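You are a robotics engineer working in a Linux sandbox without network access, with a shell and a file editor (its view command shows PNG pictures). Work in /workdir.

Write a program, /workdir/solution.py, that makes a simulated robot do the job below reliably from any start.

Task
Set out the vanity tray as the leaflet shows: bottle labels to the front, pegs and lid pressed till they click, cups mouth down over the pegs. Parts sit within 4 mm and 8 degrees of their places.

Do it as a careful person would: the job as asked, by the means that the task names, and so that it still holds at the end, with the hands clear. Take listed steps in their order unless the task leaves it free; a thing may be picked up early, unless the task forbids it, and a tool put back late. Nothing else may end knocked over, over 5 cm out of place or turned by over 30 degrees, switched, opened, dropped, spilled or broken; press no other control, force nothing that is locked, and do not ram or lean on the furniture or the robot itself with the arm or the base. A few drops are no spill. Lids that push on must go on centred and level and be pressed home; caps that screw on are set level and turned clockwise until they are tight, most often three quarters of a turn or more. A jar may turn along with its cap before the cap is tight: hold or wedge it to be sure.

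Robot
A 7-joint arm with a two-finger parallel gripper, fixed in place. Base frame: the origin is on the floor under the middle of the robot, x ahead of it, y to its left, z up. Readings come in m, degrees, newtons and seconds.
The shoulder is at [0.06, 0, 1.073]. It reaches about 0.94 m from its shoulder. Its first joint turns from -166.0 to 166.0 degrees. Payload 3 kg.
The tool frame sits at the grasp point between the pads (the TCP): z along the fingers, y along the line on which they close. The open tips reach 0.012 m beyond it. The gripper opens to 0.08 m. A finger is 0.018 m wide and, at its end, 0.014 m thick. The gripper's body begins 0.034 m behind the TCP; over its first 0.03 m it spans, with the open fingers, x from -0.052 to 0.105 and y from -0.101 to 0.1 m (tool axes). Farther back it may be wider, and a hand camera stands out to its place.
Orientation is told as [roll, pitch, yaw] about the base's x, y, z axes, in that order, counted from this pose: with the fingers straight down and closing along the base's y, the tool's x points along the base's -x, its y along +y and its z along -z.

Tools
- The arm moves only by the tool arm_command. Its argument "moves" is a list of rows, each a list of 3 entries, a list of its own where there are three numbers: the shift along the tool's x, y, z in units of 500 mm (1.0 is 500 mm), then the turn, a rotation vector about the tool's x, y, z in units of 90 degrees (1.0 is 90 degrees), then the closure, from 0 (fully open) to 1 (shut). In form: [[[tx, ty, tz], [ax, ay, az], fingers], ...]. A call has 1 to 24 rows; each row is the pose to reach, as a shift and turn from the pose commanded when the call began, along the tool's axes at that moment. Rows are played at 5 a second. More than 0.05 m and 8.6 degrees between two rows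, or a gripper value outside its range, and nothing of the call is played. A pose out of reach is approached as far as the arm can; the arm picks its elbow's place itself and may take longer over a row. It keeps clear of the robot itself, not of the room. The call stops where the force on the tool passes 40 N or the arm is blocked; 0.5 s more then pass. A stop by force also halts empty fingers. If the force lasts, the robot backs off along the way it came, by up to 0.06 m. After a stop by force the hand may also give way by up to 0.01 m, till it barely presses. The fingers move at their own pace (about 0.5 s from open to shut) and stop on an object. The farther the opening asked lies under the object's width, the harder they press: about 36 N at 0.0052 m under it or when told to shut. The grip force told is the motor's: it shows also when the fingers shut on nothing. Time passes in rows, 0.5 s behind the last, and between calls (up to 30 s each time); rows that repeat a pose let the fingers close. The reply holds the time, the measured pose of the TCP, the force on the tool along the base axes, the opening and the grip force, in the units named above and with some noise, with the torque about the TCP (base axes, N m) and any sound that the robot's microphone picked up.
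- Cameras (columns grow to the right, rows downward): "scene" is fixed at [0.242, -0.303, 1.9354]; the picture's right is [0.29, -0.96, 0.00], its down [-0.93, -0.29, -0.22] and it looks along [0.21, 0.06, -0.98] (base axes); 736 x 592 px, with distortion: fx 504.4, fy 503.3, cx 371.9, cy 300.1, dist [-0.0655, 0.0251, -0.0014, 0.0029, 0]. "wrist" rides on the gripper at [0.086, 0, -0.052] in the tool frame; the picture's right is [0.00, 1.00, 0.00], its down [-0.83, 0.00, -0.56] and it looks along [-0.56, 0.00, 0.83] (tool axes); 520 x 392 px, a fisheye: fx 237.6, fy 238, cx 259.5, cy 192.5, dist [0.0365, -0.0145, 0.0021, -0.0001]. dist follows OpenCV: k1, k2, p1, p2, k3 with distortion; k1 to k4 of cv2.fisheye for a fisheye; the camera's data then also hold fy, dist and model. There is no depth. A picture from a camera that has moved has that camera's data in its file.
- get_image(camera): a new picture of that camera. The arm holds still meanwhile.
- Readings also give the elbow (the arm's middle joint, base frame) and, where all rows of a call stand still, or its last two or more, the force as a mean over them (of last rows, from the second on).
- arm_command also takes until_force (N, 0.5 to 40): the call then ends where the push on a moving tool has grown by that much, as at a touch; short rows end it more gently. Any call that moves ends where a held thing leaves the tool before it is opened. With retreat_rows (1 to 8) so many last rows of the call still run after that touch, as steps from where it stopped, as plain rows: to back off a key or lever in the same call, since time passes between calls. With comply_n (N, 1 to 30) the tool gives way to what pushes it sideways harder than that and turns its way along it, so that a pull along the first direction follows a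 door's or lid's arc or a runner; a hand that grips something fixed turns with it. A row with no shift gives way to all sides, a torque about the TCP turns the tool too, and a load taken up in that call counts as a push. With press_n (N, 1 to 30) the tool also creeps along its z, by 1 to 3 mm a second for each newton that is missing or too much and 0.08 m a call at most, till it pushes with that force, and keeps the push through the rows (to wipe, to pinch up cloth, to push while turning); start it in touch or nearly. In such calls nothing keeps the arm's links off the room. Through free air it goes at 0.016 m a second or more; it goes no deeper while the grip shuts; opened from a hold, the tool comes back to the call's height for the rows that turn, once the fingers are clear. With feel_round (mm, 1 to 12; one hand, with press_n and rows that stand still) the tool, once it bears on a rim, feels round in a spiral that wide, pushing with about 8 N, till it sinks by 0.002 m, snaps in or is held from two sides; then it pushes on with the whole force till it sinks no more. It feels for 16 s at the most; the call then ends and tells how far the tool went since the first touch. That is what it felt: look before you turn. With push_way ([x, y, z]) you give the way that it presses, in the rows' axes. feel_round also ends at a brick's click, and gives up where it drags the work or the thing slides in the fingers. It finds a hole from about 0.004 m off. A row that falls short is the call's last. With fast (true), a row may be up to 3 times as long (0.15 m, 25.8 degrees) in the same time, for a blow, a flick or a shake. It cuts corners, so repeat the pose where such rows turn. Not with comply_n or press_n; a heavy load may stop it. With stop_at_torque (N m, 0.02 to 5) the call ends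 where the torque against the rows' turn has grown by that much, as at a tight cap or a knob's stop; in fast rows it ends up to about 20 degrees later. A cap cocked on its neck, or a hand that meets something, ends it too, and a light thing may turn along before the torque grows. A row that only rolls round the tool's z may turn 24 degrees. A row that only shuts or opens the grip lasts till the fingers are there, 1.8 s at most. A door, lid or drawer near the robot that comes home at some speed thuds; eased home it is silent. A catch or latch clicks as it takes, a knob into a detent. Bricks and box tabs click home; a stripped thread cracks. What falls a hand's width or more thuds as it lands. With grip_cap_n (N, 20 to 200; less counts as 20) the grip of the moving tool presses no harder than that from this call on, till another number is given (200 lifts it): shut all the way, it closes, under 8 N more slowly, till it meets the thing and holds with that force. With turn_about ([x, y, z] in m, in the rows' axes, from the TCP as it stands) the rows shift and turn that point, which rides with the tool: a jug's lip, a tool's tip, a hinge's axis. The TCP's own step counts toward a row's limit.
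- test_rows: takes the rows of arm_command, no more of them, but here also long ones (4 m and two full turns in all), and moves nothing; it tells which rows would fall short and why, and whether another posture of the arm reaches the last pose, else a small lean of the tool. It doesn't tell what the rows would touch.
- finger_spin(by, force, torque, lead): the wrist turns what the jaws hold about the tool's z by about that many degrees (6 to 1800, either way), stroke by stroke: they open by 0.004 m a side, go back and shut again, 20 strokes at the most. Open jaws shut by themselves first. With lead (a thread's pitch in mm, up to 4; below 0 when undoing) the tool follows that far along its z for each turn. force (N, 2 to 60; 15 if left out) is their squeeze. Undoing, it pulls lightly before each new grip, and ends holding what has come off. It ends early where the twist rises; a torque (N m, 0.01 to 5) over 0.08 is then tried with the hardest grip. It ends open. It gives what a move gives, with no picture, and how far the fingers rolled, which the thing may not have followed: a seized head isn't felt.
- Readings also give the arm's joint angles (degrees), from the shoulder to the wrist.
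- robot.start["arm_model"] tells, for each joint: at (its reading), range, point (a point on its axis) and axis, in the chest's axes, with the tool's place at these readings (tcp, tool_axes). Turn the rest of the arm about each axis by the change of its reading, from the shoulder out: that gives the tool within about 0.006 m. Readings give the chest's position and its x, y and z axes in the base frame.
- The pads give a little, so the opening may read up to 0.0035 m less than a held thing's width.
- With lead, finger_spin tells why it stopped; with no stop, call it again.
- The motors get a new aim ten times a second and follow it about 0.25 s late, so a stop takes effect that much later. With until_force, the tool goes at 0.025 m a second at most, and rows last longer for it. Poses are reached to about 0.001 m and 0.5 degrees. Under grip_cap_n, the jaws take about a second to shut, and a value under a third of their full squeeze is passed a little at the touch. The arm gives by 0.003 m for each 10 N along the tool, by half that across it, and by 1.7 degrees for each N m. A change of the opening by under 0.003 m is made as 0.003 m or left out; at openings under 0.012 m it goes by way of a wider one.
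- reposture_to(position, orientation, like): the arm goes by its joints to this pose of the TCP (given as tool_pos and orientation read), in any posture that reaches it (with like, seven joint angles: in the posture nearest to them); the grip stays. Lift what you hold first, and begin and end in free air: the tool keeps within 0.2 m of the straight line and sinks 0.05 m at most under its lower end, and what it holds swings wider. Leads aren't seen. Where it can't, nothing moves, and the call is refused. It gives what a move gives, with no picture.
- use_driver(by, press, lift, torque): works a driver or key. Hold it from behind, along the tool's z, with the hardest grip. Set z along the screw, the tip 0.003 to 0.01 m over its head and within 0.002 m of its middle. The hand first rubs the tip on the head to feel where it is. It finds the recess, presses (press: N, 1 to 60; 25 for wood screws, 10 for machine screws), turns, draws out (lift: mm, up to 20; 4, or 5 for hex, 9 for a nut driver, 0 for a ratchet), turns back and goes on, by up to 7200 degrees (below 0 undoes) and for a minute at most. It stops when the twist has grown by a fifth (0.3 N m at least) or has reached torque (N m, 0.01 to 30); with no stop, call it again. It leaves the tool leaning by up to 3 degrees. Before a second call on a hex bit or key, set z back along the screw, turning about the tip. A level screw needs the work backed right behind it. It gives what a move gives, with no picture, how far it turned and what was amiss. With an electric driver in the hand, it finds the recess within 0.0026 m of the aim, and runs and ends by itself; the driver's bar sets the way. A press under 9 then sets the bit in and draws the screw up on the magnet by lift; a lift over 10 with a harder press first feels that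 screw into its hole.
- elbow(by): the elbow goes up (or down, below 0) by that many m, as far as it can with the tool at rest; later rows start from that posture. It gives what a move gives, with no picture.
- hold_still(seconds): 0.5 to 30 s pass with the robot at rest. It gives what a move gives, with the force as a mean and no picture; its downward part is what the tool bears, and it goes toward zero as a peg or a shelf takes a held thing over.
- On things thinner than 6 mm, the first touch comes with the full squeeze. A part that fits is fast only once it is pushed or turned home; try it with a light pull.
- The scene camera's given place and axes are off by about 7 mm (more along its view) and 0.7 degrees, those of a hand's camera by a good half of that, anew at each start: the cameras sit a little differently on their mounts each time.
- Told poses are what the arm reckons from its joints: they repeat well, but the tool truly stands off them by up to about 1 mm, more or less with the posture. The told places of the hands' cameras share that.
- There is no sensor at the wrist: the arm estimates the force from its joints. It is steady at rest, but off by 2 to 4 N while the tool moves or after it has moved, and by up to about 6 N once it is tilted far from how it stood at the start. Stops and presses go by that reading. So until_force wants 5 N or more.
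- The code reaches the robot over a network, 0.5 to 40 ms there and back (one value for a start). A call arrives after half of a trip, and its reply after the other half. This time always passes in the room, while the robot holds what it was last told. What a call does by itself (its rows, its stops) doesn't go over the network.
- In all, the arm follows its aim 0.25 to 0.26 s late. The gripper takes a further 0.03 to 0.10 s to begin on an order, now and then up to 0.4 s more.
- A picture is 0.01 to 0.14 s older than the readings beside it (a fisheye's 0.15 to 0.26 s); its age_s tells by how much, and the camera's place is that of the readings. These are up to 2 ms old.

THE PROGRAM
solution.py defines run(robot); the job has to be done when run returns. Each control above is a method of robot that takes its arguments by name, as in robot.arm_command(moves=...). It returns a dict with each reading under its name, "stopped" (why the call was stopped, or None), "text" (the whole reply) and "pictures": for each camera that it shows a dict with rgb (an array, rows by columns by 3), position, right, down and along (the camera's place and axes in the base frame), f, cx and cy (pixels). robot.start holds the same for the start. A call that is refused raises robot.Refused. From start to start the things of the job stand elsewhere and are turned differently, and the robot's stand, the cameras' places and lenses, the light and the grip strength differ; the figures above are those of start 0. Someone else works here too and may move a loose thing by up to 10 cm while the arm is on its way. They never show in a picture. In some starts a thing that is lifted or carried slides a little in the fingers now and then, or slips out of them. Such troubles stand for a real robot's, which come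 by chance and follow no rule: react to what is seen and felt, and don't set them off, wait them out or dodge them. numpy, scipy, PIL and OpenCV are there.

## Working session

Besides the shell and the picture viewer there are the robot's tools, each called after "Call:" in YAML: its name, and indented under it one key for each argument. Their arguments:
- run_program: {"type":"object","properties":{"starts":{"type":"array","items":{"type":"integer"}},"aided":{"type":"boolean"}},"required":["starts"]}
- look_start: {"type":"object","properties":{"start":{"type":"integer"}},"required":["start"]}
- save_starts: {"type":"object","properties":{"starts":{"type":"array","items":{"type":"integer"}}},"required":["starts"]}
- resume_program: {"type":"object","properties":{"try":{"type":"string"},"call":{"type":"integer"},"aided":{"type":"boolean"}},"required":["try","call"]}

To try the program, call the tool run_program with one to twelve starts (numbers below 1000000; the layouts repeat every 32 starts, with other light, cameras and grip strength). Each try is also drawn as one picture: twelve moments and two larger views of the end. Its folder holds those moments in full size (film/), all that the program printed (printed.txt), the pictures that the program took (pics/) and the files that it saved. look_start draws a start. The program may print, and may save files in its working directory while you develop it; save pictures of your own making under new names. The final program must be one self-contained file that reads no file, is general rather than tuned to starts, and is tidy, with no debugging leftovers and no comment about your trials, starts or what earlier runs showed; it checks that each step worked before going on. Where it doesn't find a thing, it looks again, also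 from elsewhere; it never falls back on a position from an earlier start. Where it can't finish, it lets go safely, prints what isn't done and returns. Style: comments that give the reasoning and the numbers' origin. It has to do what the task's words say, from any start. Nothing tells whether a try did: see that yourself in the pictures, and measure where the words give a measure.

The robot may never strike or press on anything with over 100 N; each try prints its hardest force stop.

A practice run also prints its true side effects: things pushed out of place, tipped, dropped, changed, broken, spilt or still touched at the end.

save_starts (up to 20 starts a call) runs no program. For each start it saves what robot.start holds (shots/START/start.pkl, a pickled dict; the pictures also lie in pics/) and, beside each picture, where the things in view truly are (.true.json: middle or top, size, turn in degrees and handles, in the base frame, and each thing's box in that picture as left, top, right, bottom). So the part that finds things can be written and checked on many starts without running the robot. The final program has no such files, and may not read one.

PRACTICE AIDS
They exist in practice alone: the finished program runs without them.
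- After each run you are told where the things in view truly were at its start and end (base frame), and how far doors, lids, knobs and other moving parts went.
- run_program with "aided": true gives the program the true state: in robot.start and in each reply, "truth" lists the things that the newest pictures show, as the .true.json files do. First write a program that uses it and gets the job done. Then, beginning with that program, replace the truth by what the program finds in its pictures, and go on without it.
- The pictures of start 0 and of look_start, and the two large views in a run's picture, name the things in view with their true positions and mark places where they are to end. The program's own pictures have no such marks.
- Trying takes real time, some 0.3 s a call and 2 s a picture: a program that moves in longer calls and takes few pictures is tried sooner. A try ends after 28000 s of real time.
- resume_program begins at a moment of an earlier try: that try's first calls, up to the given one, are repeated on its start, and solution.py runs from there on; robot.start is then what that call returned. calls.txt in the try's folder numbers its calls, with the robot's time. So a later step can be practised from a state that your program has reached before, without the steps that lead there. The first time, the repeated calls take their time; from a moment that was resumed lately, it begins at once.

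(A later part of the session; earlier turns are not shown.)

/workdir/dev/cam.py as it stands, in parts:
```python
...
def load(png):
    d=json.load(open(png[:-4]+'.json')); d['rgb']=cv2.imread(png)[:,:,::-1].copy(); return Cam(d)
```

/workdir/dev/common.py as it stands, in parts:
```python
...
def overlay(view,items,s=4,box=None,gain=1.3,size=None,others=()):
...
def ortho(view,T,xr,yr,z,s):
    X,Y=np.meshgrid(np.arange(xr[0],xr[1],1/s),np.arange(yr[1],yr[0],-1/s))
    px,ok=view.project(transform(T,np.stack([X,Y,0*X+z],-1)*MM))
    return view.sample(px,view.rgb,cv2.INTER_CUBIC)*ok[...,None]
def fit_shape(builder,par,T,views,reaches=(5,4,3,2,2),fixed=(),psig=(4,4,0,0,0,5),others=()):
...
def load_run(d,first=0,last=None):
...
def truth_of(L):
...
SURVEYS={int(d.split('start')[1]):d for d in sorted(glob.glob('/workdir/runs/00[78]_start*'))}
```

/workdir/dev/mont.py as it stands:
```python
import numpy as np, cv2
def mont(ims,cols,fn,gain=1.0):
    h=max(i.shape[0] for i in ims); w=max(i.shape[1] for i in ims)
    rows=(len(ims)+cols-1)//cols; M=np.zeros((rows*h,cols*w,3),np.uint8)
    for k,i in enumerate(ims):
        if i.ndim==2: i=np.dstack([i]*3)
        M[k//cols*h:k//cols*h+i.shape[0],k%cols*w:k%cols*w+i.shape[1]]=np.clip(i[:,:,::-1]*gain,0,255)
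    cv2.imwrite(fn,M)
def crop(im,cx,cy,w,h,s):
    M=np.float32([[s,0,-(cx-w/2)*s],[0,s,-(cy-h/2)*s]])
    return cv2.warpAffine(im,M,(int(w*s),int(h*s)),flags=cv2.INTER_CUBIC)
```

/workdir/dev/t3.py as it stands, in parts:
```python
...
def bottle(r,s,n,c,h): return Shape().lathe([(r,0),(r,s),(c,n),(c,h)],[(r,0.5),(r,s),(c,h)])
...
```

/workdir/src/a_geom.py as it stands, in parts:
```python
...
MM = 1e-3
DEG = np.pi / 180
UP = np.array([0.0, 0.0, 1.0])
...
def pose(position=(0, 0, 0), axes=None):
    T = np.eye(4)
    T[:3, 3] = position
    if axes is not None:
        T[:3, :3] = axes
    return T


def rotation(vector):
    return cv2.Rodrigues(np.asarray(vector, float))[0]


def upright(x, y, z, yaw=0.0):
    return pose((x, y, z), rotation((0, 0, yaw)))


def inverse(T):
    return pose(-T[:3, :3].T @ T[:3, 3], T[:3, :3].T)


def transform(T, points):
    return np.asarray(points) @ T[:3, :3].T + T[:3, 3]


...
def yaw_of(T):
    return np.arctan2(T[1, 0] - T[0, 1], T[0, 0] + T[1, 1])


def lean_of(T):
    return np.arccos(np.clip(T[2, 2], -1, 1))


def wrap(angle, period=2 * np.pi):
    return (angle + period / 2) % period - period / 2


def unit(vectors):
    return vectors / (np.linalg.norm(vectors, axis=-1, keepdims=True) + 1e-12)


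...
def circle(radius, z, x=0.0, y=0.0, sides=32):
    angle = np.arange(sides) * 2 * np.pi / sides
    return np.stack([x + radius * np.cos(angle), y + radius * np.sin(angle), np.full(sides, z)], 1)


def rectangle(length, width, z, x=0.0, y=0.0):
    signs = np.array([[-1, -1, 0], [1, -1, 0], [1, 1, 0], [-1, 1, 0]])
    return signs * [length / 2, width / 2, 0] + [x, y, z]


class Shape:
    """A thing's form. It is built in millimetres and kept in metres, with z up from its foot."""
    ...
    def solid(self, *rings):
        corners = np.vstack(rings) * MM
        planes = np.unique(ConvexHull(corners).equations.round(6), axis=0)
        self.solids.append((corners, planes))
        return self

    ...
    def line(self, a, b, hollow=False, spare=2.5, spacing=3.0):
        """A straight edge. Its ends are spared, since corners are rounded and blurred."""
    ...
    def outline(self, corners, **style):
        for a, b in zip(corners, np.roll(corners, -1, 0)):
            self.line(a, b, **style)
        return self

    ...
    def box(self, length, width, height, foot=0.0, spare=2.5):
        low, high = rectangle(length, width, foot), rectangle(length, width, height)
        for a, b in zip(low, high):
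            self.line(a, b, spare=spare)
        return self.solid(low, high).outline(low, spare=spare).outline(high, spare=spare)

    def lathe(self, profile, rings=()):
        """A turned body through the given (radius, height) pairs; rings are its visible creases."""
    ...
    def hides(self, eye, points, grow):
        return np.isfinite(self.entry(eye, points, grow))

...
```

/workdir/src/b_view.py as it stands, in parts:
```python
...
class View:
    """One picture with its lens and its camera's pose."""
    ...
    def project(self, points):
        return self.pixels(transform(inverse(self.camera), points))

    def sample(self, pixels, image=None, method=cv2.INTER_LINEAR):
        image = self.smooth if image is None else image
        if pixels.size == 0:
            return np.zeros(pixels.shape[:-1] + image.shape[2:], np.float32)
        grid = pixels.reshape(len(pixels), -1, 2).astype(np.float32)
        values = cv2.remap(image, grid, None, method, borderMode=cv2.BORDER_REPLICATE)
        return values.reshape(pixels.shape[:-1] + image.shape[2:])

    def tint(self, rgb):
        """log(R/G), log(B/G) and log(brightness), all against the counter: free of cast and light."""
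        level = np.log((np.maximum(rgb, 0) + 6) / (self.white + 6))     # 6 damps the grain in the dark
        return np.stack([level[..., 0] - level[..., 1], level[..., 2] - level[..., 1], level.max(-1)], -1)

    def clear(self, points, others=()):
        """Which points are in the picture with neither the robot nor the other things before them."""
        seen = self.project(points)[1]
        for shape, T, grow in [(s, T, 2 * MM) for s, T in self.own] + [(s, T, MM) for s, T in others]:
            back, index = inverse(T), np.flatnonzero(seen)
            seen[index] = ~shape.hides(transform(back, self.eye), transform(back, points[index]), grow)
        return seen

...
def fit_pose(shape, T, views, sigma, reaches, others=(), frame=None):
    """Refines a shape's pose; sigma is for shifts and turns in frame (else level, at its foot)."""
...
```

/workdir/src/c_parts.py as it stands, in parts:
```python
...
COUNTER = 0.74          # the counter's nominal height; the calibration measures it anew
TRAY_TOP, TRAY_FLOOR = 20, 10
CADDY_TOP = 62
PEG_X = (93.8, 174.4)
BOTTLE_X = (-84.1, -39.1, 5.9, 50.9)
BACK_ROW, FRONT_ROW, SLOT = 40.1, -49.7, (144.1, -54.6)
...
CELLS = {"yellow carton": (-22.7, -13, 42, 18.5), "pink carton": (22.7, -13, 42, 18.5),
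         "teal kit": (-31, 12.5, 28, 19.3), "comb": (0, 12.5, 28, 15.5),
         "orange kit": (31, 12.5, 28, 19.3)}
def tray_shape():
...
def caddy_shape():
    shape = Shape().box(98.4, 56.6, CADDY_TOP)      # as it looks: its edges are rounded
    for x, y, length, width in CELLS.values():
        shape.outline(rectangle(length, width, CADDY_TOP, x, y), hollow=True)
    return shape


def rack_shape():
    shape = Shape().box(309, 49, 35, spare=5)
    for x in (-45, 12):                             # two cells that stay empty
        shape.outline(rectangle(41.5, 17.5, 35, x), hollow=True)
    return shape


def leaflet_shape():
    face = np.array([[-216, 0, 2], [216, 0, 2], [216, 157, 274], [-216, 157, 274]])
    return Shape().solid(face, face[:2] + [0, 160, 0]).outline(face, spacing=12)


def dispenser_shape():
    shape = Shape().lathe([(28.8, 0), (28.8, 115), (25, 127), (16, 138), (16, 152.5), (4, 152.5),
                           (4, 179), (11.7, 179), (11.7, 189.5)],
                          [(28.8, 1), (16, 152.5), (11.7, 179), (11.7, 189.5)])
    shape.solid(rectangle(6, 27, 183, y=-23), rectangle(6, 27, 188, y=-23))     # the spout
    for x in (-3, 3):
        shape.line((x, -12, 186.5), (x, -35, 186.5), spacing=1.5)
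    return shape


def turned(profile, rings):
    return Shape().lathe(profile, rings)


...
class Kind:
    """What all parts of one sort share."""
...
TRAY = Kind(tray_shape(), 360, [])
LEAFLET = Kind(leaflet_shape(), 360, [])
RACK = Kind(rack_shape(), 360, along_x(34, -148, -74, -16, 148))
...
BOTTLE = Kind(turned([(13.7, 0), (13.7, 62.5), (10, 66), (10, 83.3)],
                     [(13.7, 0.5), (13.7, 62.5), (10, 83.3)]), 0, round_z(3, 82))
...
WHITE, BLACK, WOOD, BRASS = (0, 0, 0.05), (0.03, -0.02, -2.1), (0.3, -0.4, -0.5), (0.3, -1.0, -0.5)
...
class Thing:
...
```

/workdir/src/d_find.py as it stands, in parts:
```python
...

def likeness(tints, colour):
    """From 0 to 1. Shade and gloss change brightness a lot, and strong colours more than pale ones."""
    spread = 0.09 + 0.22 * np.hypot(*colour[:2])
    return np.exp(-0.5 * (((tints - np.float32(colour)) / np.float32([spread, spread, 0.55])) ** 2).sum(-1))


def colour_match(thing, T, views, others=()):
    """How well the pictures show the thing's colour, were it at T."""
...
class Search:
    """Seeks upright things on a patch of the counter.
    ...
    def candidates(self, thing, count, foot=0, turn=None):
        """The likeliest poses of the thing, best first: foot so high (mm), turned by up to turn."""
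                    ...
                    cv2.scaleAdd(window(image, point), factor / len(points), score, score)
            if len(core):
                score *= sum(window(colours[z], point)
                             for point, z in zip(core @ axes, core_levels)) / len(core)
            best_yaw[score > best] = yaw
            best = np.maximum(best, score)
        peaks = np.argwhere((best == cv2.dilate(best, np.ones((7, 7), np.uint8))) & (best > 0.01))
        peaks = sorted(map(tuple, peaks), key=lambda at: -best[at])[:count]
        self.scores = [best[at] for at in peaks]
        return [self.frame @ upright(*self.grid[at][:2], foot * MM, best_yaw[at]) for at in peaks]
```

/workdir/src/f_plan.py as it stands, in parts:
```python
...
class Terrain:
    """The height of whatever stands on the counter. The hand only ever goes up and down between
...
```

View /workdir/tmp/a.png

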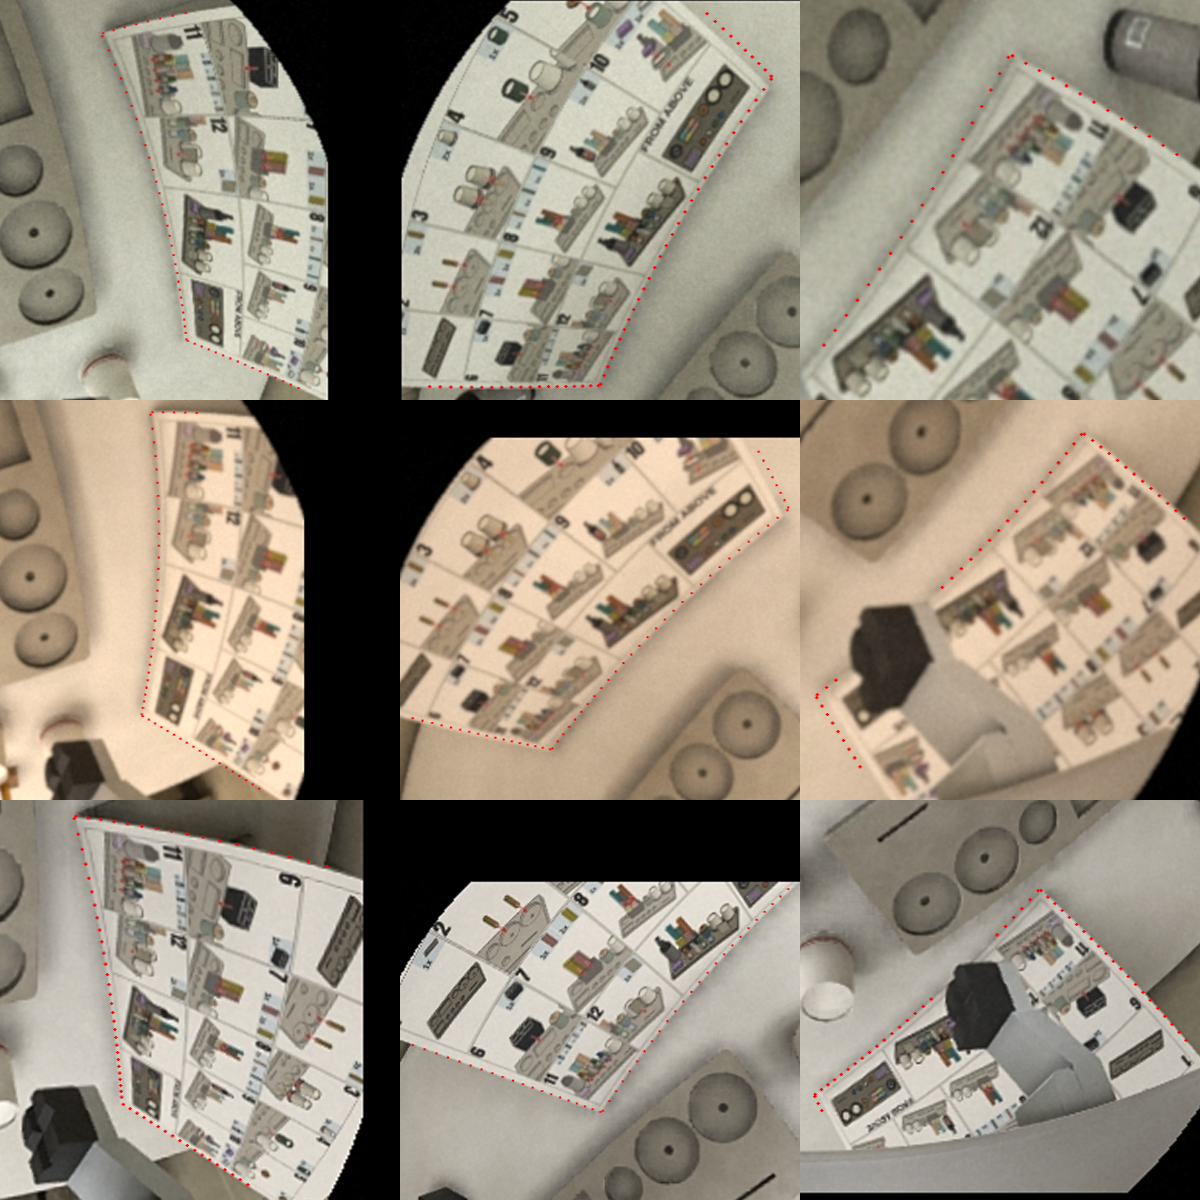

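```bash
cd /workdir; cat > dev/t10.py <<'E'
exec(open('/workdir/dev/common.py').read())
L,V=load_run(SURVEYS[7]); tray=L['tray']
T=tray@upright(.262,.182,0,14*DEG)
s=pickle.load(open(f'shots/7/start.pkl','rb'))
def leaf(w,d,h,z):
    c=np.array([[-w/2,0,z],[w/2,0,z],[w/2,d,h],[-w/2,d,h]])
    return Shape().solid(c,c+[0,2,-1]).outline(c,spacing=10)
par,T=fit_shape(leaf,dict(w=432,d=157,h=274,z=2),T,V,psig=(5,5,0,0,0,3))
F=T@pose((0,0,0.002),rotation((60*DEG,0,0)))
ims=[ortho(V[i],F,(-230,230),(-10,330),0,1.5).clip(0,255).astype(np.uint8) for i in (2,7)]
for im in ims:
    for x in range(-200,201,50): cv2.line(im,(int((x+230)*1.5),0),(int((x+230)*1.5),600),(255,0,0) if x else (0,0,255),1)
    for y in range(0,301,50): cv2.line(im,(0,int((330-y)*1.5)),(700,int((330-y)*1.5)),(255,0,0),1)
mont(ims,2,'tmp/a.png',1.3)
E
python3 dev/t10.py
```

```text
  pos [0.9823 0.2675 0.7395] -31.6 w=420.9(1.0) d=150.5(0.7) h=266.5(0.4) z=6.6(0.4) support 0.95
```

View /workdir/tmp/a.png

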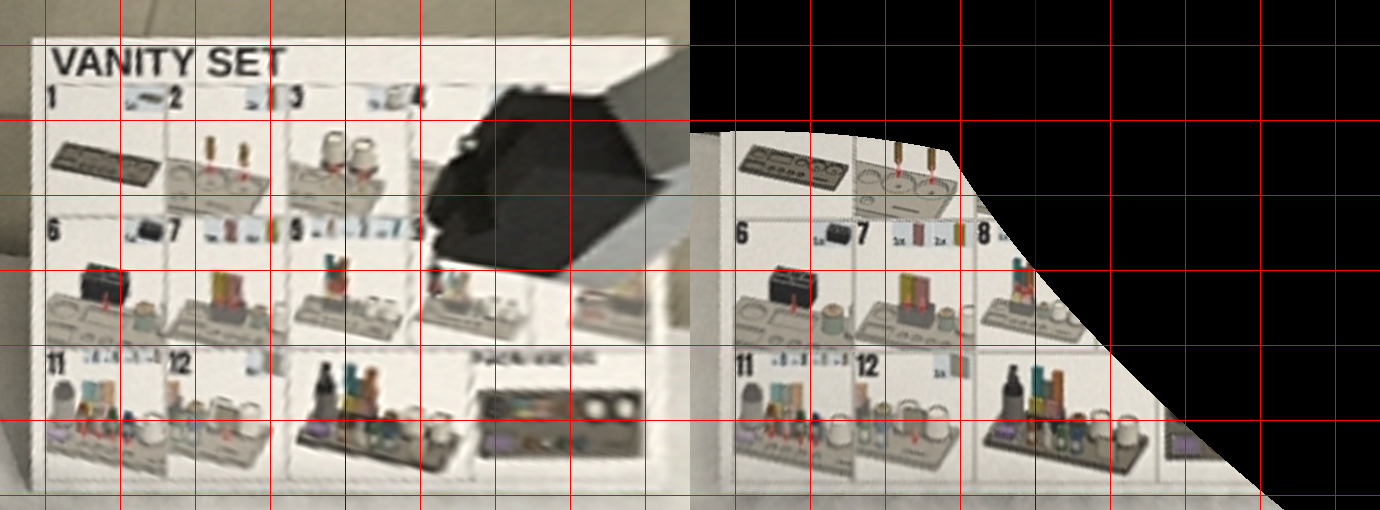

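```bash
cd /workdir; python3 - <<'E'
s=open('src/c_parts.py').read()
a=s.index('def leaflet_shape'); b=s.index('def dispenser_shape')
s=s[:a]+'''def on_leaflet(*places):
    """Points of the sheet, which leans back by 30 degrees, from their x and their way up it."""
    return np.array([(x, up * np.cos(60 * DEG), 6.6 + up * np.sin(60 * DEG)) for x, up in places])


def leaflet_shape():
    face = on_leaflet((-210, 0), (210, 0), (210, 300), (-210, 300))
    return Shape().solid(face, rectangle(420, 170, 0, y=83)).outline(face, spacing=12)


'''+s[b:]
s=s.replace("LEAFLET = Kind(leaflet_shape(), 360, [])","LEAFLET = Kind(leaflet_shape(), 360,        # its colour is that of its darkest pictures\n               on_leaflet((100, 36), (145, 36), (190, 36), (-15, 29), (55, 20), (-160, 136)))")
open('src/c_parts.py','w').write(s)
E
cat > dev/t9.py <<'E'
exec(open('/workdir/dev/common.py').read())
th=Thing('l',LEAFLET,(0.03,-0.04,-1.0))
for n in range(12):
    L,V=load_run(SURVEYS[n]); tray=L['tray']; t=time.time()
    S=Search(V,tray@pose((0.1,0.25,0)),(1.0,0.4),5*MM,[(TRAY.shape,tray)])
    out=[]
    for T,sc in zip(S.candidates(th,3,turn=30*DEG),S.scores):
        T,f=fit_pose(th.kind.shape,T,V,[15*MM,8*MM,0,0,0,3*DEG],(8,5,3,2)); out.append((sc,f.support,colour_match(th,T,V),T))
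    print(n,*['%.2f %.2f %.2f %s %.0f|'%(sc,s,c,(1000*(inverse(tray)@T)[:2,3]).round(),yaw_of(inverse(tray)@T)/DEG) for sc,s,c,T in out],round(time.time()-t,1))
E
python3 dev/t9.py
```

```text
0 0.43 0.97 0.65 [131. 196.] 9| 0.34 0.58 0.52 [ 77. 187.] 9| 0.31 0.53 0.45 [ 40. 182.] 9| 0.6
1 0.27 0.58 0.54 [246. 154.] -6| 0.23 0.24 0.34 [ 83. 126.] 9| 0.23 0.33 0.48 [201. 152.] -3| 0.6
2 0.35 0.86 0.68 [169. 196.] 8| 0.28 0.38 0.53 [123. 200.] 8| 0.27 0.46 0.49 [118. 188.] 8| 0.5
3 0.36 0.88 0.65 [169. 196.] -6| 0.30 0.27 0.47 [127. 206.] -3| 0.26 0.53 0.46 [ 82. 205.] -6| 0.5
4 0.38 0.58 0.70 [155. 175.] 3| 0.32 0.49 0.52 [ 76. 166.] 1| 0.32 0.54 0.52 [ 99. 167.] 1| 0.5
5 0.40 0.87 0.64 [ 94. 181.] 12| 0.33 0.49 0.52 [ 42. 170.] 12| 0.27 0.43 0.57 [-34. 153.] 12| 0.5
6 0.29 0.61 0.72 [205. 224.] -3| 0.25 0.54 0.41 [164. 219.] -4| 0.25 0.49 0.48 [123. 223.] -5| 0.5
7 0.40 0.95 0.64 [255. 178.] 13| 0.34 0.52 0.47 [203. 166.] 13| 0.33 0.46 0.46 [167. 157.] 14| 0.5
8 0.32 0.49 0.60 [104. 221.] -4| 0.27 0.34 0.52 [ 61. 225.] -4| 0.25 0.49 0.51 [ 29. 214.] -5| 0.5
9 0.38 0.47 0.64 [ 47. 180.] -5| 0.33 0.31 0.58 [ -2. 186.] -6| 0.30 0.29 0.57 [ -3. 171.] -4| 0.5
10 0.35 0.56 0.69 [190. 196.] 6| 0.32 0.34 0.55 [137. 195.] 4| 0.23 0.31 0.25 [-1. 98.] 0| 0.5
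11 0.34 0.56 0.62 [247. 168.] -8| 0.27 0.35 0.49 [200. 175.] -8| 0.25 0.14 0.28 [-160.  119.] -2| 0.5
```

```bash
cd /workdir; cat > dev/t11.py <<'E'
exec(open('/workdir/dev/common.py').read())
L=pickle.load(open('runs/005_start0/log.pkl','rb')); D,TT=pickle.load(open('tmp/cal0.pkl','rb'))
V={k:[View(p) for p,_ in L[k]] for k in L}
for k in V:
    for v in V[k]: v.camera=v.told@D
def unwrap(v,T):
    a,z=np.meshgrid(np.arange(-180,180,1.)*DEG,np.arange(62,0,-.25))
    n=np.stack([np.sin(a),-np.cos(a),0*a],-1); P=transform(T,(n*13.9+z[...,None]*UP)*MM)
    f=((n@T[:3,:3].T)*unit(v.eye-P)).sum(-1)
    return (v.sample(v.project(P)[0],v.rgb,cv2.INTER_CUBIC)*(f>0.1)[...,None]*200/v.white).clip(0,255).astype(np.uint8)
ims=[]
for k,(x,y,yaw) in dict(blue=(0.403,-0.399,-169),white=(0.308,-0.427,100)).items():
    T,f=fit_pose(BOTTLE.shape,upright(x,y,.74,yaw*DEG),V[k],[3*MM,3*MM,0,0,0,0],(6,4,2,2))
    ims+=[unwrap(v,T) for v in V[k]]
for n in (7,1):
  L,W=load_run(SURVEYS[n])
  for t in truth_of(L):
    if 'miniature' in t['name'] and ('cond' in t['name'] or 'sham' in t['name']):
        T=upright(*t['centre'][:2],L['counter'],t['yaw']*DEG)
        vs=[v for v in W if v.clear(T[None,:3,3])[0]]
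        T,f=fit_pose(BOTTLE.shape,T,vs,[3*MM,3*MM,0,0,0,0],(3,2,2))
        vs.sort(key=lambda v:-(unit(v.eye-T[:3,3])@-T[:3,1])/np.linalg.norm(v.eye-T[:3,3]))
        ims+=[unwrap(v,T) for v in vs[:1]]
mont(ims,4,'tmp/a.png',1)
E
python3 dev/t11.py
```

```text
(no output)
```

View /workdir/tmp/a.png

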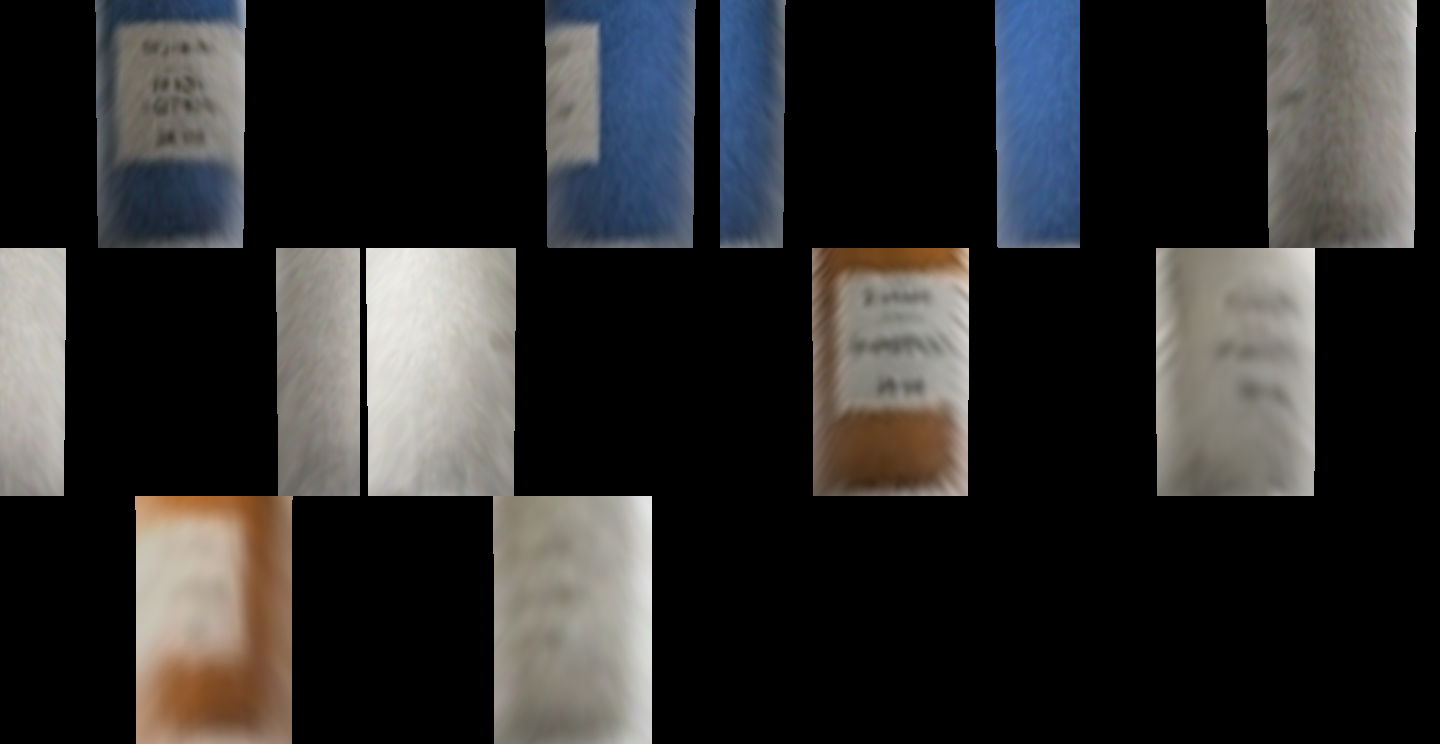

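```bash
cd /workdir
python3 - <<'E'
s=open('src/c_parts.py').read()
a=s.index('def turned(')
s=s[:a]+'''def dish_shape():
    shape = Shape().solid(rectangle(82, 56, 0), rectangle(82, 56, DISH_FLOOR))
    for length, width, x, y in [(8, 56, -37, 0), (8, 56, 37, 0), (82, 8, 0, -24), (82, 8, 0, 24)]:
        shape.solid(rectangle(length, width, DISH_FLOOR, x, y), rectangle(length, width, 22, x, y))
    for length, width, z in [(82, 56, 0), (81.5, 55.5, 21.5), (67, 42, 21.5)]:
        shape.outline(rectangle(length, width, z), spare=6)
    return shape


@dataclass
class Hold:
    """A way to take a part from above. At yaw 0 the fingers close along its y, the camera at -x."""
    width: float            # of the part between the pads
    tips: float             # how low the finger tips go on it
    yaws: tuple = tuple(range(0, 360, 15))
    x: float = 0
    spare: float = 6        # between each open pad and the part
    cost: float = 0
    final: bool = True      # fit for seating the part, not only for setting it aside
    tilts: tuple = (0, 10, -10, 20, -20, 30, -30, 40, -40, 50, -50)


ACROSS, LENGTHWISE = (0, 180), (90, 270)


@dataclass(eq=False)
class Kind:
    """What all parts of one sort share."""
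    shape: Shape
    period: float           # the turn (degrees) after which its form is the same; 0 if it is round
    core: list              # inner points at which its colour shows from above
    holds: list = ()


def along_x(z, *places):
    return [(x, 0, z) for x in places]


def round_z(radius, z):
    return circle(radius, z, sides=4).tolist()


def turned(profile, rings):
    return Shape().lathe(profile, rings)


TRAY = Kind(tray_shape(), 360, [])
LEAFLET = Kind(leaflet_shape(), 360,        # its colour is that of its darkest pictures
               on_leaflet((100, 36), (145, 36), (190, 36), (-15, 29), (55, 20), (-160, 136)))
RACK = Kind(rack_shape(), 360, along_x(34, -148, -74, -16, 148))
BLOCK = Kind(Shape().box(99.5, 39.5, 20), 180, along_x(20, -42, 0, 42))
PEG = Kind(turned([(4.5, 0), (4.5, 6), (8, 6), (8, 58), (5.5, 61)], [(8, 6), (8, 58)]), 0,
           along_x(52, -3, 3), [Hold(16, 42)])
CUP = Kind(turned([(36, 0), (36, 4), (35, 4), (25.7, 85)], [(25.7, 85), (34, 12)]), 0,
           round_z(14, 84), [Hold(56, 66, spare=7)])
JAR = Kind(turned([(23.6, 0), (23.6, 55)], [(23.6, 0), (23.6, 55)]), 0, round_z(22, 54),
           [Hold(48, 37), Hold(48, 44, cost=0.5)])
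LID = Kind(turned([(20.5, 0), (20.5, 6), (23.8, 6), (23.8, 10.8), (8, 10.8), (8, 24.5)],
                  [(23.8, 10.8), (23.8, 6), (8, 24.5)]), 0, round_z(15, 10), [Hold(16, 12.5)])
CADDY = Kind(caddy_shape(), 360, along_x(CADDY_TOP - 1, -47, -15, 15, 47),
             [Hold(58, tips, ACROSS, x, cost=abs(x) / 15 + (tips - 44) / 10)
              for x in (0, -22, 22) for tips in (44, 52)])
CARTON = Kind(Shape().box(39.8, 16, 100), 180, along_x(100, -12, 0, 12),
              [Hold(16, 80, ACROSS), Hold(40, 80, LENGTHWISE, cost=1)])
KIT = Kind(Shape().box(26, 17, 190), 180, along_x(190, -6, 6), [Hold(17, 168, ACROSS)])
COMB = Kind(Shape().box(26, 13, 150), 180, along_x(120, -6, 6), [Hold(13, 131, ACROSS)])
DISPENSER = Kind(dispenser_shape(), 360, round_z(8, 152) + round_z(5, 188),
                 [Hold(23.4, 174, LENGTHWISE), Hold(23.4, 174, (70, 110, 250, 290), cost=0.5)])
DISH = Kind(dish_shape(), 180, along_x(22, -37, -15, 15, 37),
            [Hold(8, 12.5, LENGTHWISE, x) for x in (-37, 37)] + [Hold(56, 8, ACROSS)])
SOAP = Kind(Shape().box(54, 34, 20, spare=5), 180, along_x(20, -16, 0, 16),
            [Hold(54, 23 - DISH_FLOOR, LENGTHWISE), Hold(34, 6, ACROSS, final=False),
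             Hold(54, 6, LENGTHWISE, final=False)])
# A bottle is seated with the camera before its label, so that the label's way can be measured.
BOTTLE = Kind(turned([(13.7, 0), (13.7, 62.5), (10, 66), (10, 83.3)],
                     [(13.7, 0.5), (13.7, 62.5), (10, 83.3)]), 0, round_z(3, 82),
              [Hold(20, 68, (90,), spare=4), Hold(20, 68, (75, 105), spare=4, cost=0.5),
               Hold(20, 68, (60, 120), spare=4, cost=2), Hold(20, 68, final=False)])
SIGN = Kind(Shape().box(60, 3, 80), 180, along_x(74, -18, 0, 18), [Hold(3, 62, ACROSS)])


@dataclass(eq=False)
class Thing:
    name: str
    kind: Kind
    colour: tuple = None    # as View.tint gives it
    home: tuple = None      # a part that comes in a holder: the holder's name, and x and z in it
    seat: tuple = None      # what it goes into: that thing's name, and x, y and z of its foot there
    depth: float = 10       # how far its foot goes under the rim of its seat
    turns: tuple = (0,)     # the ways (degrees) that it may face in its seat
    clicks: bool = False
    pose: np.ndarray = None


def make_things():
    """The furniture, and then the parts in the leaflet's order."""
    white, any_way, either = (0, 0, 0.05), tuple(range(0, 360, 15)), (0, 180)

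    def on_tray(x, y, z=TRAY_FLOOR):
        return "tray", x, y, z

    def in_caddy(name, kind, colour, home=None):
        return Thing(name, kind, colour, home and ("rack", home, 5),
                     ("caddy", *CELLS[name][:2], CELL_FLOOR), CADDY_TOP - CELL_FLOOR, either)

    sides = list(zip(("left", "right"), (-25, 25), PEG_X))
    bottles = [("shampoo", (0.39, -0.57, 0)), ("conditioner", white),
               ("shower gel", (-0.41, -0.35, -0.27)), ("body lotion", (-0.36, 0.38, -0.12))]
    return {thing.name: thing for thing in [
        Thing("tray", TRAY), Thing("leaflet", LEAFLET, (0.03, -0.04, -1.0)),
        Thing("rack", RACK, (0.23, -0.38, -0.36)), Thing("peg block", BLOCK, (0.21, -0.28, -0.35)),
        *[Thing(f"{side} peg", PEG, (0.2, -0.95, -0.45), ("peg block", home, 14),
                on_tray(x, BACK_ROW, 4), 6, any_way, clicks=True) for side, home, x in sides],
        *[Thing(f"{side} cup", CUP, white, seat=on_tray(x, BACK_ROW), turns=any_way)
          for side, _, x in sides],
        Thing("jar", JAR, (-0.1, -0.05, -0.6), seat=on_tray(22.9, BACK_ROW), turns=any_way),
        Thing("lid", LID, (0.2, -0.25, -0.26), None, ("jar", 0, 0, 49), 6, any_way, clicks=True),
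        Thing("caddy", CADDY, (0.01, 0, -1.6), seat=on_tray(-74, BACK_ROW)),
        in_caddy("yellow carton", CARTON, (0.09, -1.0, -0.1)),
        in_caddy("pink carton", CARTON, (0.29, 0.05, -0.1)),
        # With both kits beside it, in the rack or in the caddy, the hand can't get down to the comb.
        in_caddy("orange kit", KIT, (0.45, -0.73, -0.05), home=51),
        in_caddy("comb", COMB, (-0.04, -0.08, -0.6), home=85),
        in_caddy("teal kit", KIT, (-0.83, 0.12, -0.27), home=125),
        Thing("dispenser", DISPENSER, (0.04, -0.06, -1.9), seat=on_tray(-174, BACK_ROW)),
        Thing("dish", DISH, white, seat=on_tray(-164, FRONT_ROW), turns=either),
        Thing("soap", SOAP, (0.15, 0.31, -0.08), None, ("dish", 0, 0, DISH_FLOOR), 22 - DISH_FLOOR, either),
        *[Thing(name, BOTTLE, colour, seat=on_tray(x, FRONT_ROW))
          for (name, colour), x in zip(bottles, BOTTLE_X)],
        Thing("sign", SIGN, (0.04, -0.09, -0.2), ("rack", -112, 5), on_tray(*SLOT))]}
'''
s=s.replace("CADDY_TOP = 62\n","CADDY_TOP, CELL_FLOOR = 62, 4\nDISH_FLOOR = 10\n")
open('src/c_parts.py','w').write(s)
E
cat > dev/t12.py <<'E'
exec(open('/workdir/dev/common.py').read())
ims=[]
def dish(a,b,f,c,d):
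    s=Shape().solid(rectangle(82,56,0),rectangle(82,56,f))
    for l,w,x,y in [(7,56,-37.5,0),(7,56,37.5,0),(82,7,0,-24.5),(82,7,0,24.5)]: s.solid(rectangle(l,w,f,x,y),rectangle(l,w,21,x,y))
    for l,w,z in [(82,56,0),(81.5,55.5,21.5),(a,b,21.5),(c,d,f)]: s.outline(rectangle(l,w,z),spare=6,spacing=2.01)
    return s
L=pickle.load(open('runs/005_start0/log.pkl','rb')); D,TT=pickle.load(open('tmp/cal0.pkl','rb'))
V=[View(p) for k in ('dish','kits','sign') for p,_ in L[k]]
for v in V: v.camera=v.told@D
T=upright(0.5613,0.3129,0.74,-91.6*DEG)
for v in V:
    if v.clear(T[None,:3,3])[0]: ims.append(overlay(v,[(dish(67,42,10,64,38),T)],size=400)); 
for n in (7,2,9):
    L,W=load_run(SURVEYS[n]); t=[t for t in truth_of(L) if 'dish' in t['name']][0]
    T=upright(*t['centre'][:2],L['counter'],t['yaw']*DEG)
    vs=sorted([v for v in W if v.clear(T[None,:3,3])[0]],key=lambda v:np.linalg.norm(v.eye-T[:3,3]))
    T,f=fit_pose(DISH.shape,T,vs,[3*MM,3*MM,0,0,0,.03],(3,2,2))
    for v in vs[:2]: ims.append(overlay(v,[(dish(67,42,10,64,38),T)],size=400,gain=1))
mont(ims[:8],4,'tmp/a.png',1)
E
python3 dev/t12.py
```

```text
(no output)
```

View /workdir/tmp/a.png

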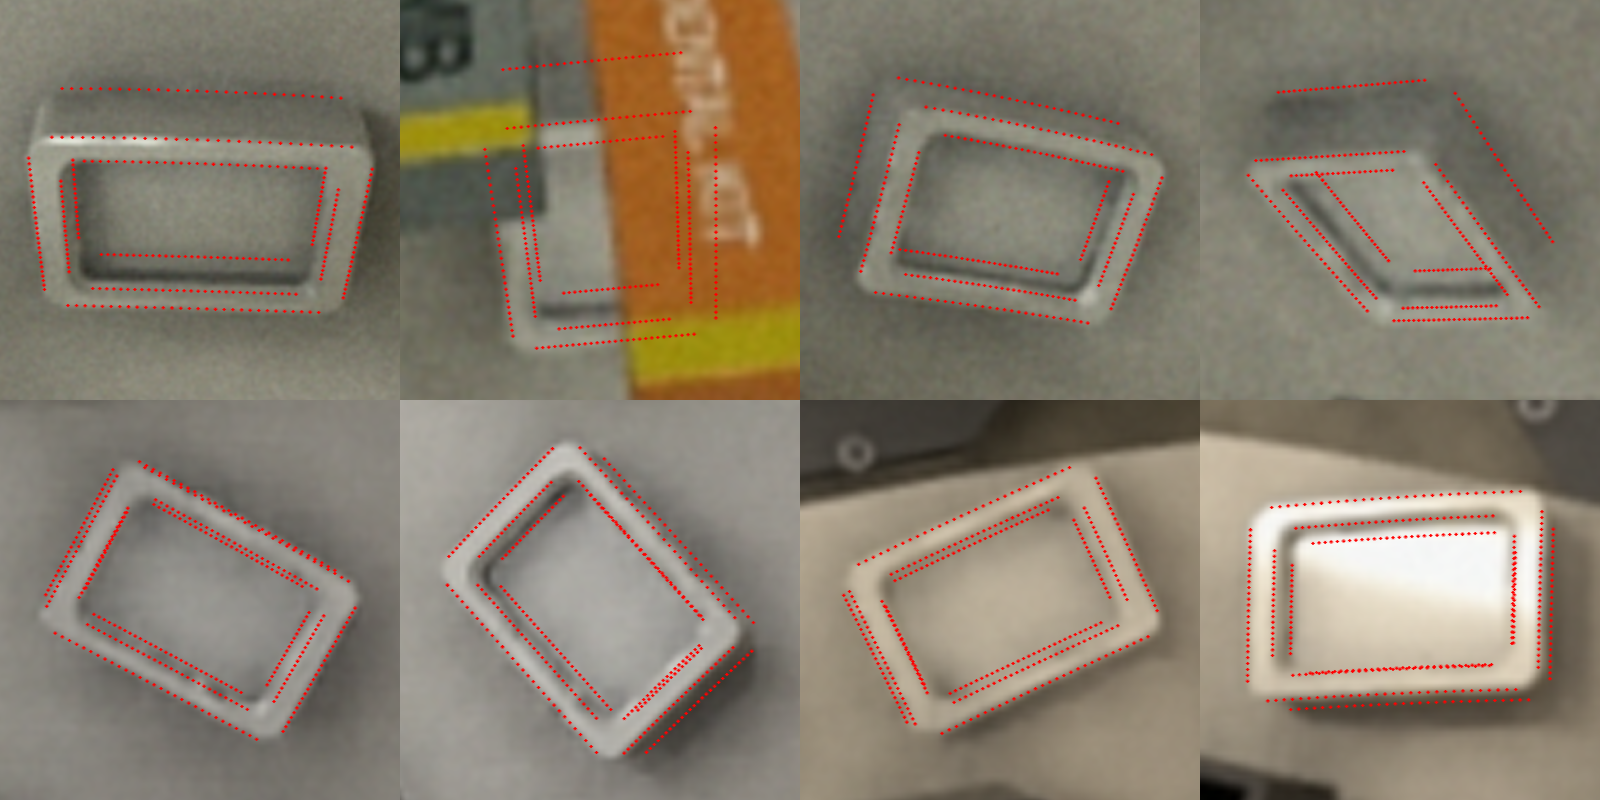

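```bash
cd /workdir; python3 - <<'E'
s=open('src/c_parts.py').read()
s=s.replace("DISH_FLOOR = 10","DISH_FLOOR = 16")
s=s.replace("[(8, 56, -37, 0), (8, 56, 37, 0), (82, 8, 0, -24), (82, 8, 0, 24)]","[(9, 56, -36.5, 0), (9, 56, 36.5, 0), (82, 9, 0, -23.5), (82, 9, 0, 23.5)]")
s=s.replace("(67, 42, 21.5)","(65, 39, 21)")
s=s.replace("[Hold(8, 12.5, LENGTHWISE, x) for x in (-37, 37)]","[Hold(9, 17, LENGTHWISE, x, tilts=(0, 10, -10)) for x in (-36.5, 36.5)]")
s=s.replace('''[Hold(54, 23 - DISH_FLOOR, LENGTHWISE), Hold(34, 6, ACROSS, final=False),
             Hold(54, 6, LENGTHWISE, final=False)])''','''[Hold(54, 8, LENGTHWISE), Hold(34, 8, ACROSS)])''')
open('src/c_parts.py','w').write(s)

s=open('src/d_find.py').read()
s=s.replace("        self.scores = [best[at] for at in peaks]\n","")
s+='''

def label_turn(bottle, T, views, others=()):
    """By how much the bottle's label is turned from the -y of T, and how sure that is (0 to 1).

    The wall is unrolled, and for each turn the label that would show is compared with what does:
    pale paper 62 degrees to either side, and three lines of centred print, which is all that
    shows on the white bottle."""
    angles = np.arange(0, 360, 2) * DEG
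    normals = np.stack([np.sin(angles), -np.cos(angles), 0 * angles], 1)
    heights = np.arange(23.0, 55.5, 0.5)
    wall = transform(T, (13.9 * normals[:, None] + heights[:, None] * UP) * MM)
    apart = np.abs(wrap(angles[:, None] - angles)) / DEG
    misfit = np.zeros(len(angles))

    def compare(seen, weight, half_width):
        expected = np.clip((half_width - apart) / 6 + 0.5, 0, 1)
        return (expected - seen.clip(0, 1)) ** 2 @ weight

    for view in views:
        sight = view.eye - wall[:, len(heights) // 2]
        facing = (unit(sight) * (normals @ T[:3, :3].T)).sum(1)
        clear = view.clear(wall[:, ::8].reshape(-1, 3), others).reshape(len(angles), -1).all(1)
        # A column counts by the square of the pixels that a degree of it takes up.
        weight = clear * (facing > 0.25) * (0.1 * facing / np.linalg.norm(sight, axis=1)) ** 2
        if weight.sum() == 0:
            continue
        tints = view.tint(view.sample(view.project(wall)[0]))
        strength = np.hypot(*bottle.colour[:2])
        if strength > 0:
            paper = 1 - np.median(tints[..., :2], 1) @ bottle.colour[:2] / strength ** 2
            misfit += 3 * compare(2 * paper - 0.4, weight, 62)
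            continue
        # Print is darker than the blank paper over and under it, whatever the shading.
        shade = cv2.GaussianBlur(tints[..., 2], (0, 0), 1.5)
        ink = cv2.morphologyEx(shade, cv2.MORPH_BLACKHAT, np.ones((1, 19)))
        for height, half_width in ((50, 35), (37.5, 47), (27.5, 25)):
            line = ink[:, np.abs(heights - height) < 2.6].max(1)
            line = np.maximum.reduce([np.roll(line, shift) for shift in range(-2, 3)])
            line = np.minimum.reduce([np.roll(line, shift) for shift in range(-2, 3)])
            misfit += compare((line - 0.02) / 0.06, weight, half_width)
    best = misfit.argmin()
    lead = misfit[apart[best] > 20].min() - misfit[best]
    return wrap(angles[best]), lead


class World:
    """What is known of where things are."""

    def __init__(self):
        self.things = make_things()
        self.tray = self.things["tray"]
        self.counter = COUNTER

    def obstacles(self, *but):
        return [(thing.kind.shape, thing.pose) for thing in self.things.values()
                if thing.pose is not None and thing not in but]

    def terrain(self, *but):
        return Terrain(self.obstacles(*but), self.counter)

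    def seat(self, thing, turn=0):
        host, *place = thing.seat
        return self.things[host].pose @ upright(*np.array(place) * MM, turn * DEG)

    def refine(self, thing, T, views, doubt=3 * MM, but=()):
        """Fits a resting thing that is within about doubt of T: its pose and a rating from 0 to 1."""
        kind, others = thing.kind, self.obstacles(thing, *but)
        corners = transform(T, kind.shape.corners())
        middle = (corners.min(0) + corners.max(0)) / 2
        views = sorted((view for view in views if view.project(corners)[1].any()),
                       key=lambda view: np.linalg.norm(view.eye - middle))[:7]
        if not views:
            return T, 0.0
        reach = np.clip(1.5 * doubt * views[0].focal[0] / np.linalg.norm(views[0].eye - middle), 3, 14)
        size = np.linalg.norm(corners[:, :2] - middle[:2], axis=1).max()
        turns = kind.period or lean_of(T) > 10 * DEG
        # Parts have play in a holder, and so may lean.
        lean = 1.5 * DEG if T[2, 3] > self.counter + 3 * MM else 0
        T, fit = fit_pose(kind.shape, T, views, [doubt, doubt, 0.3 * MM, lean, lean, bool(turns) * doubt / size],
                          np.rint(np.geomspace(reach, 2, 4)), others)
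        return T, fit.support * colour_match(thing, T, views, others) * min(fit.count / 30, 1)

    def vacant(self, thing, T):
        """Whether no other thing is known to be where this one would be."""
        inner = transform(T, thing.kind.shape.corners().mean(0)[None])
        return not any(shape.hides(transform(inverse(at), inner + MM), transform(inverse(at), inner), 0)[0]
                       for shape, at in self.obstacles(thing))

    def best(self, thing, guesses, views, doubt=3 * MM):
        rated = [self.refine(thing, T, views, doubt) for T in guesses if self.vacant(thing, T)]
        return max(rated, key=lambda pair: pair[1], default=(None, 0.0))

    def take_stock(self, views):
        """Finds all things that have no pose yet."""
        def settle(thing, guesses, doubt=3 * MM):
            T, rating = self.best(thing, guesses, views, doubt)
            note("found", thing.name, round(rating, 2))
            if rating > FOUND:
                thing.pose = T

        leaflet = self.things["leaflet"]
        if leaflet.pose is None:    # it stands behind the tray, facing the front
            search = Search(views, self.tray.pose @ pose((0.1, 0.25, 0)), (1.0, 0.4), 5 * MM, self.obstacles())
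            settle(leaflet, search.candidates(leaflet, 3, turn=35 * DEG), 8 * MM)
        # White things show faintly on the white counter, so they are sought once the rest is masked.
        for white in (False, True):
            search = Search(views, self.tray.pose @ pose((0, 0.03, 0)), (1.36, 0.66), 2.5 * MM, self.obstacles())
            for thing in self.things.values():
                if thing.pose is None and thing is not leaflet and (thing.colour == WHITE) == white:
                    if thing.home and self.things[thing.home[0]].pose is not None:
                        holder, x, z = thing.home
                        settle(thing, [self.things[holder].pose @ pose((x * MM, 0, z * MM))], 2 * MM)
                    if thing.pose is None:
                        settle(thing, search.candidates(thing, 10 if white else 4))
                    if thing.kind is BOTTLE and thing.pose is not None:
                        turn, lead = label_turn(thing, thing.pose, views, self.obstacles(thing))
                        thing.pose = thing.pose @ upright(0, 0, 0, turn)
                        thing.lead = lead
'''
s=s.replace('''def likeness(''','''FOUND = 0.2


def note(*words):
    print(*words)


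def likeness(''',1)
open('src/d_find.py','w').write(s)
s=open('src/c_parts.py').read()
s=s.replace("white, any_way, either = (0, 0, 0.05), tuple","any_way, either = tuple").replace("white)","WHITE)").replace("white,","WHITE,")
s=s.replace("def make_things","WHITE = (0, 0, 0.05)\n\n\ndef make_things")
open('src/c_parts.py','w').write(s)
E
cat >> dev/common.py <<'E'
TN={'caddy':'amenity caddy','dispenser':'hand wash dispenser','yellow carton':'shower cap carton','pink carton':'cotton bud carton','teal kit':'teal dental kit','orange kit':'orange dental kit','soap':'lavender soap','shampoo':'shampoo miniature','shower gel':'shower gel miniature','body lotion':'body lotion miniature','left cup':'rinse cup','right cup':'rinse cup','dish':'china soap dish','conditioner':'conditioner miniature','jar':'cotton pad jar','comb':'comb carton','sign':'welcome sign','left peg':'cup peg','right peg':'cup peg','lid':'wooden jar lid'}
def truth_err(th,tr):
    c=transform(th.pose,(th.kind.shape.corners().min(0)+th.kind.shape.corners().max(0))/2)
    ts=[t for t in tr if t['name']==TN.get(th.name)]
    if not ts: return None
    t=min(ts,key=lambda t:np.linalg.norm(c-t['centre']))
    per=360 if th.kind is BOTTLE else th.kind.period
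    return (c-t['centre'])*1000, (wrap(yaw_of(th.pose)/DEG-t['yaw'],per) if per else 0)
E
cat > dev/t13.py <<'E'
exec(open('/workdir/dev/common.py').read())
for n in map(int,sys.argv[1:]):
    L,V=load_run(SURVEYS[n],0,14); tr=truth_of(L); t0=time.time()
    N=[]; note=lambda *w:N.append(w)
    W=World(); W.tray.pose=L['tray']; W.counter=L['counter']; W.take_stock(V)
    bad=[]
    for th in W.things.values():
        if th.pose is None: bad.append(th.name+' MISSING'); continue
        e=truth_err(th,tr)
        if e and (np.linalg.norm(e[0][:2])>3.5 or abs(e[1])>5 or th.name=='conditioner') and 'peg' not in th.name: bad.append('%s %.0fmm %.0fdeg %.1f'%(th.name,np.linalg.norm(e[0][:2]),e[1],getattr(th,'lead',0)))
    print(n,'%.0fs'%(time.time()-t0),bad,'low:',[(w[1],float('%.2f'%w[2])) for w in N if w[2]<0.36])
    pickle.dump(({k:t.pose for k,t in W.things.items()},W.counter,L['start']),open(f'tmp/world{n}.pkl','wb'))
E
export OMP_NUM_THREADS=1; (python3 dev/t13.py 0 1 2 3 4 5 > tmp/o1 & python3 dev/t13.py 6 7 8 9 10 11 >tmp/o2; wait) 2>&1 | tail; cat tmp/o1 tmp/o2
```

```text
0 18s ['conditioner 2mm -174deg 0.0', 'body lotion 2mm -11deg 1.3'] low: []
1 18s ['conditioner 2mm 122deg 0.3', 'body lotion 1mm -13deg 1.4'] low: [('leaflet', 0.32)]
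2 17s ['dispenser 1mm -10deg 0.0', 'conditioner 1mm 178deg 0.2', 'body lotion 1mm -7deg 0.5'] low: []
3 17s ['conditioner 1mm -31deg 0.2', 'shower gel 0mm 12deg 0.0'] low: [('dispenser', 0.32)]
4 17s ['conditioner 1mm 77deg 0.2', 'shower gel 1mm 7deg 1.1', 'body lotion 1mm 7deg 1.1'] low: []
5 18s ['shampoo 2mm 5deg 1.6', 'conditioner 1mm -111deg 0.0', 'body lotion 1mm -6deg 1.7'] low: []
6 18s ['conditioner 1mm -6deg 0.0', 'body lotion 1mm 20deg 0.6'] low: []
7 19s ['conditioner 1mm 40deg 0.2'] low: []
8 17s ['conditioner 1mm 92deg 0.0', 'body lotion 1mm -10deg 1.0'] low: []
9 17s ['shampoo 1mm -10deg 0.6', 'conditioner 1mm 42deg 0.2'] low: [('leaflet', 0.29)]
10 17s ['conditioner 1mm -169deg 0.1'] low: [('leaflet', 0.34)]
11 19s ['soap 2mm 5deg 0.0', 'conditioner 1mm 58deg 0.2', 'shower gel 2mm 15deg 0.4', 'body lotion 2mm 10deg 1.8'] low: []
```

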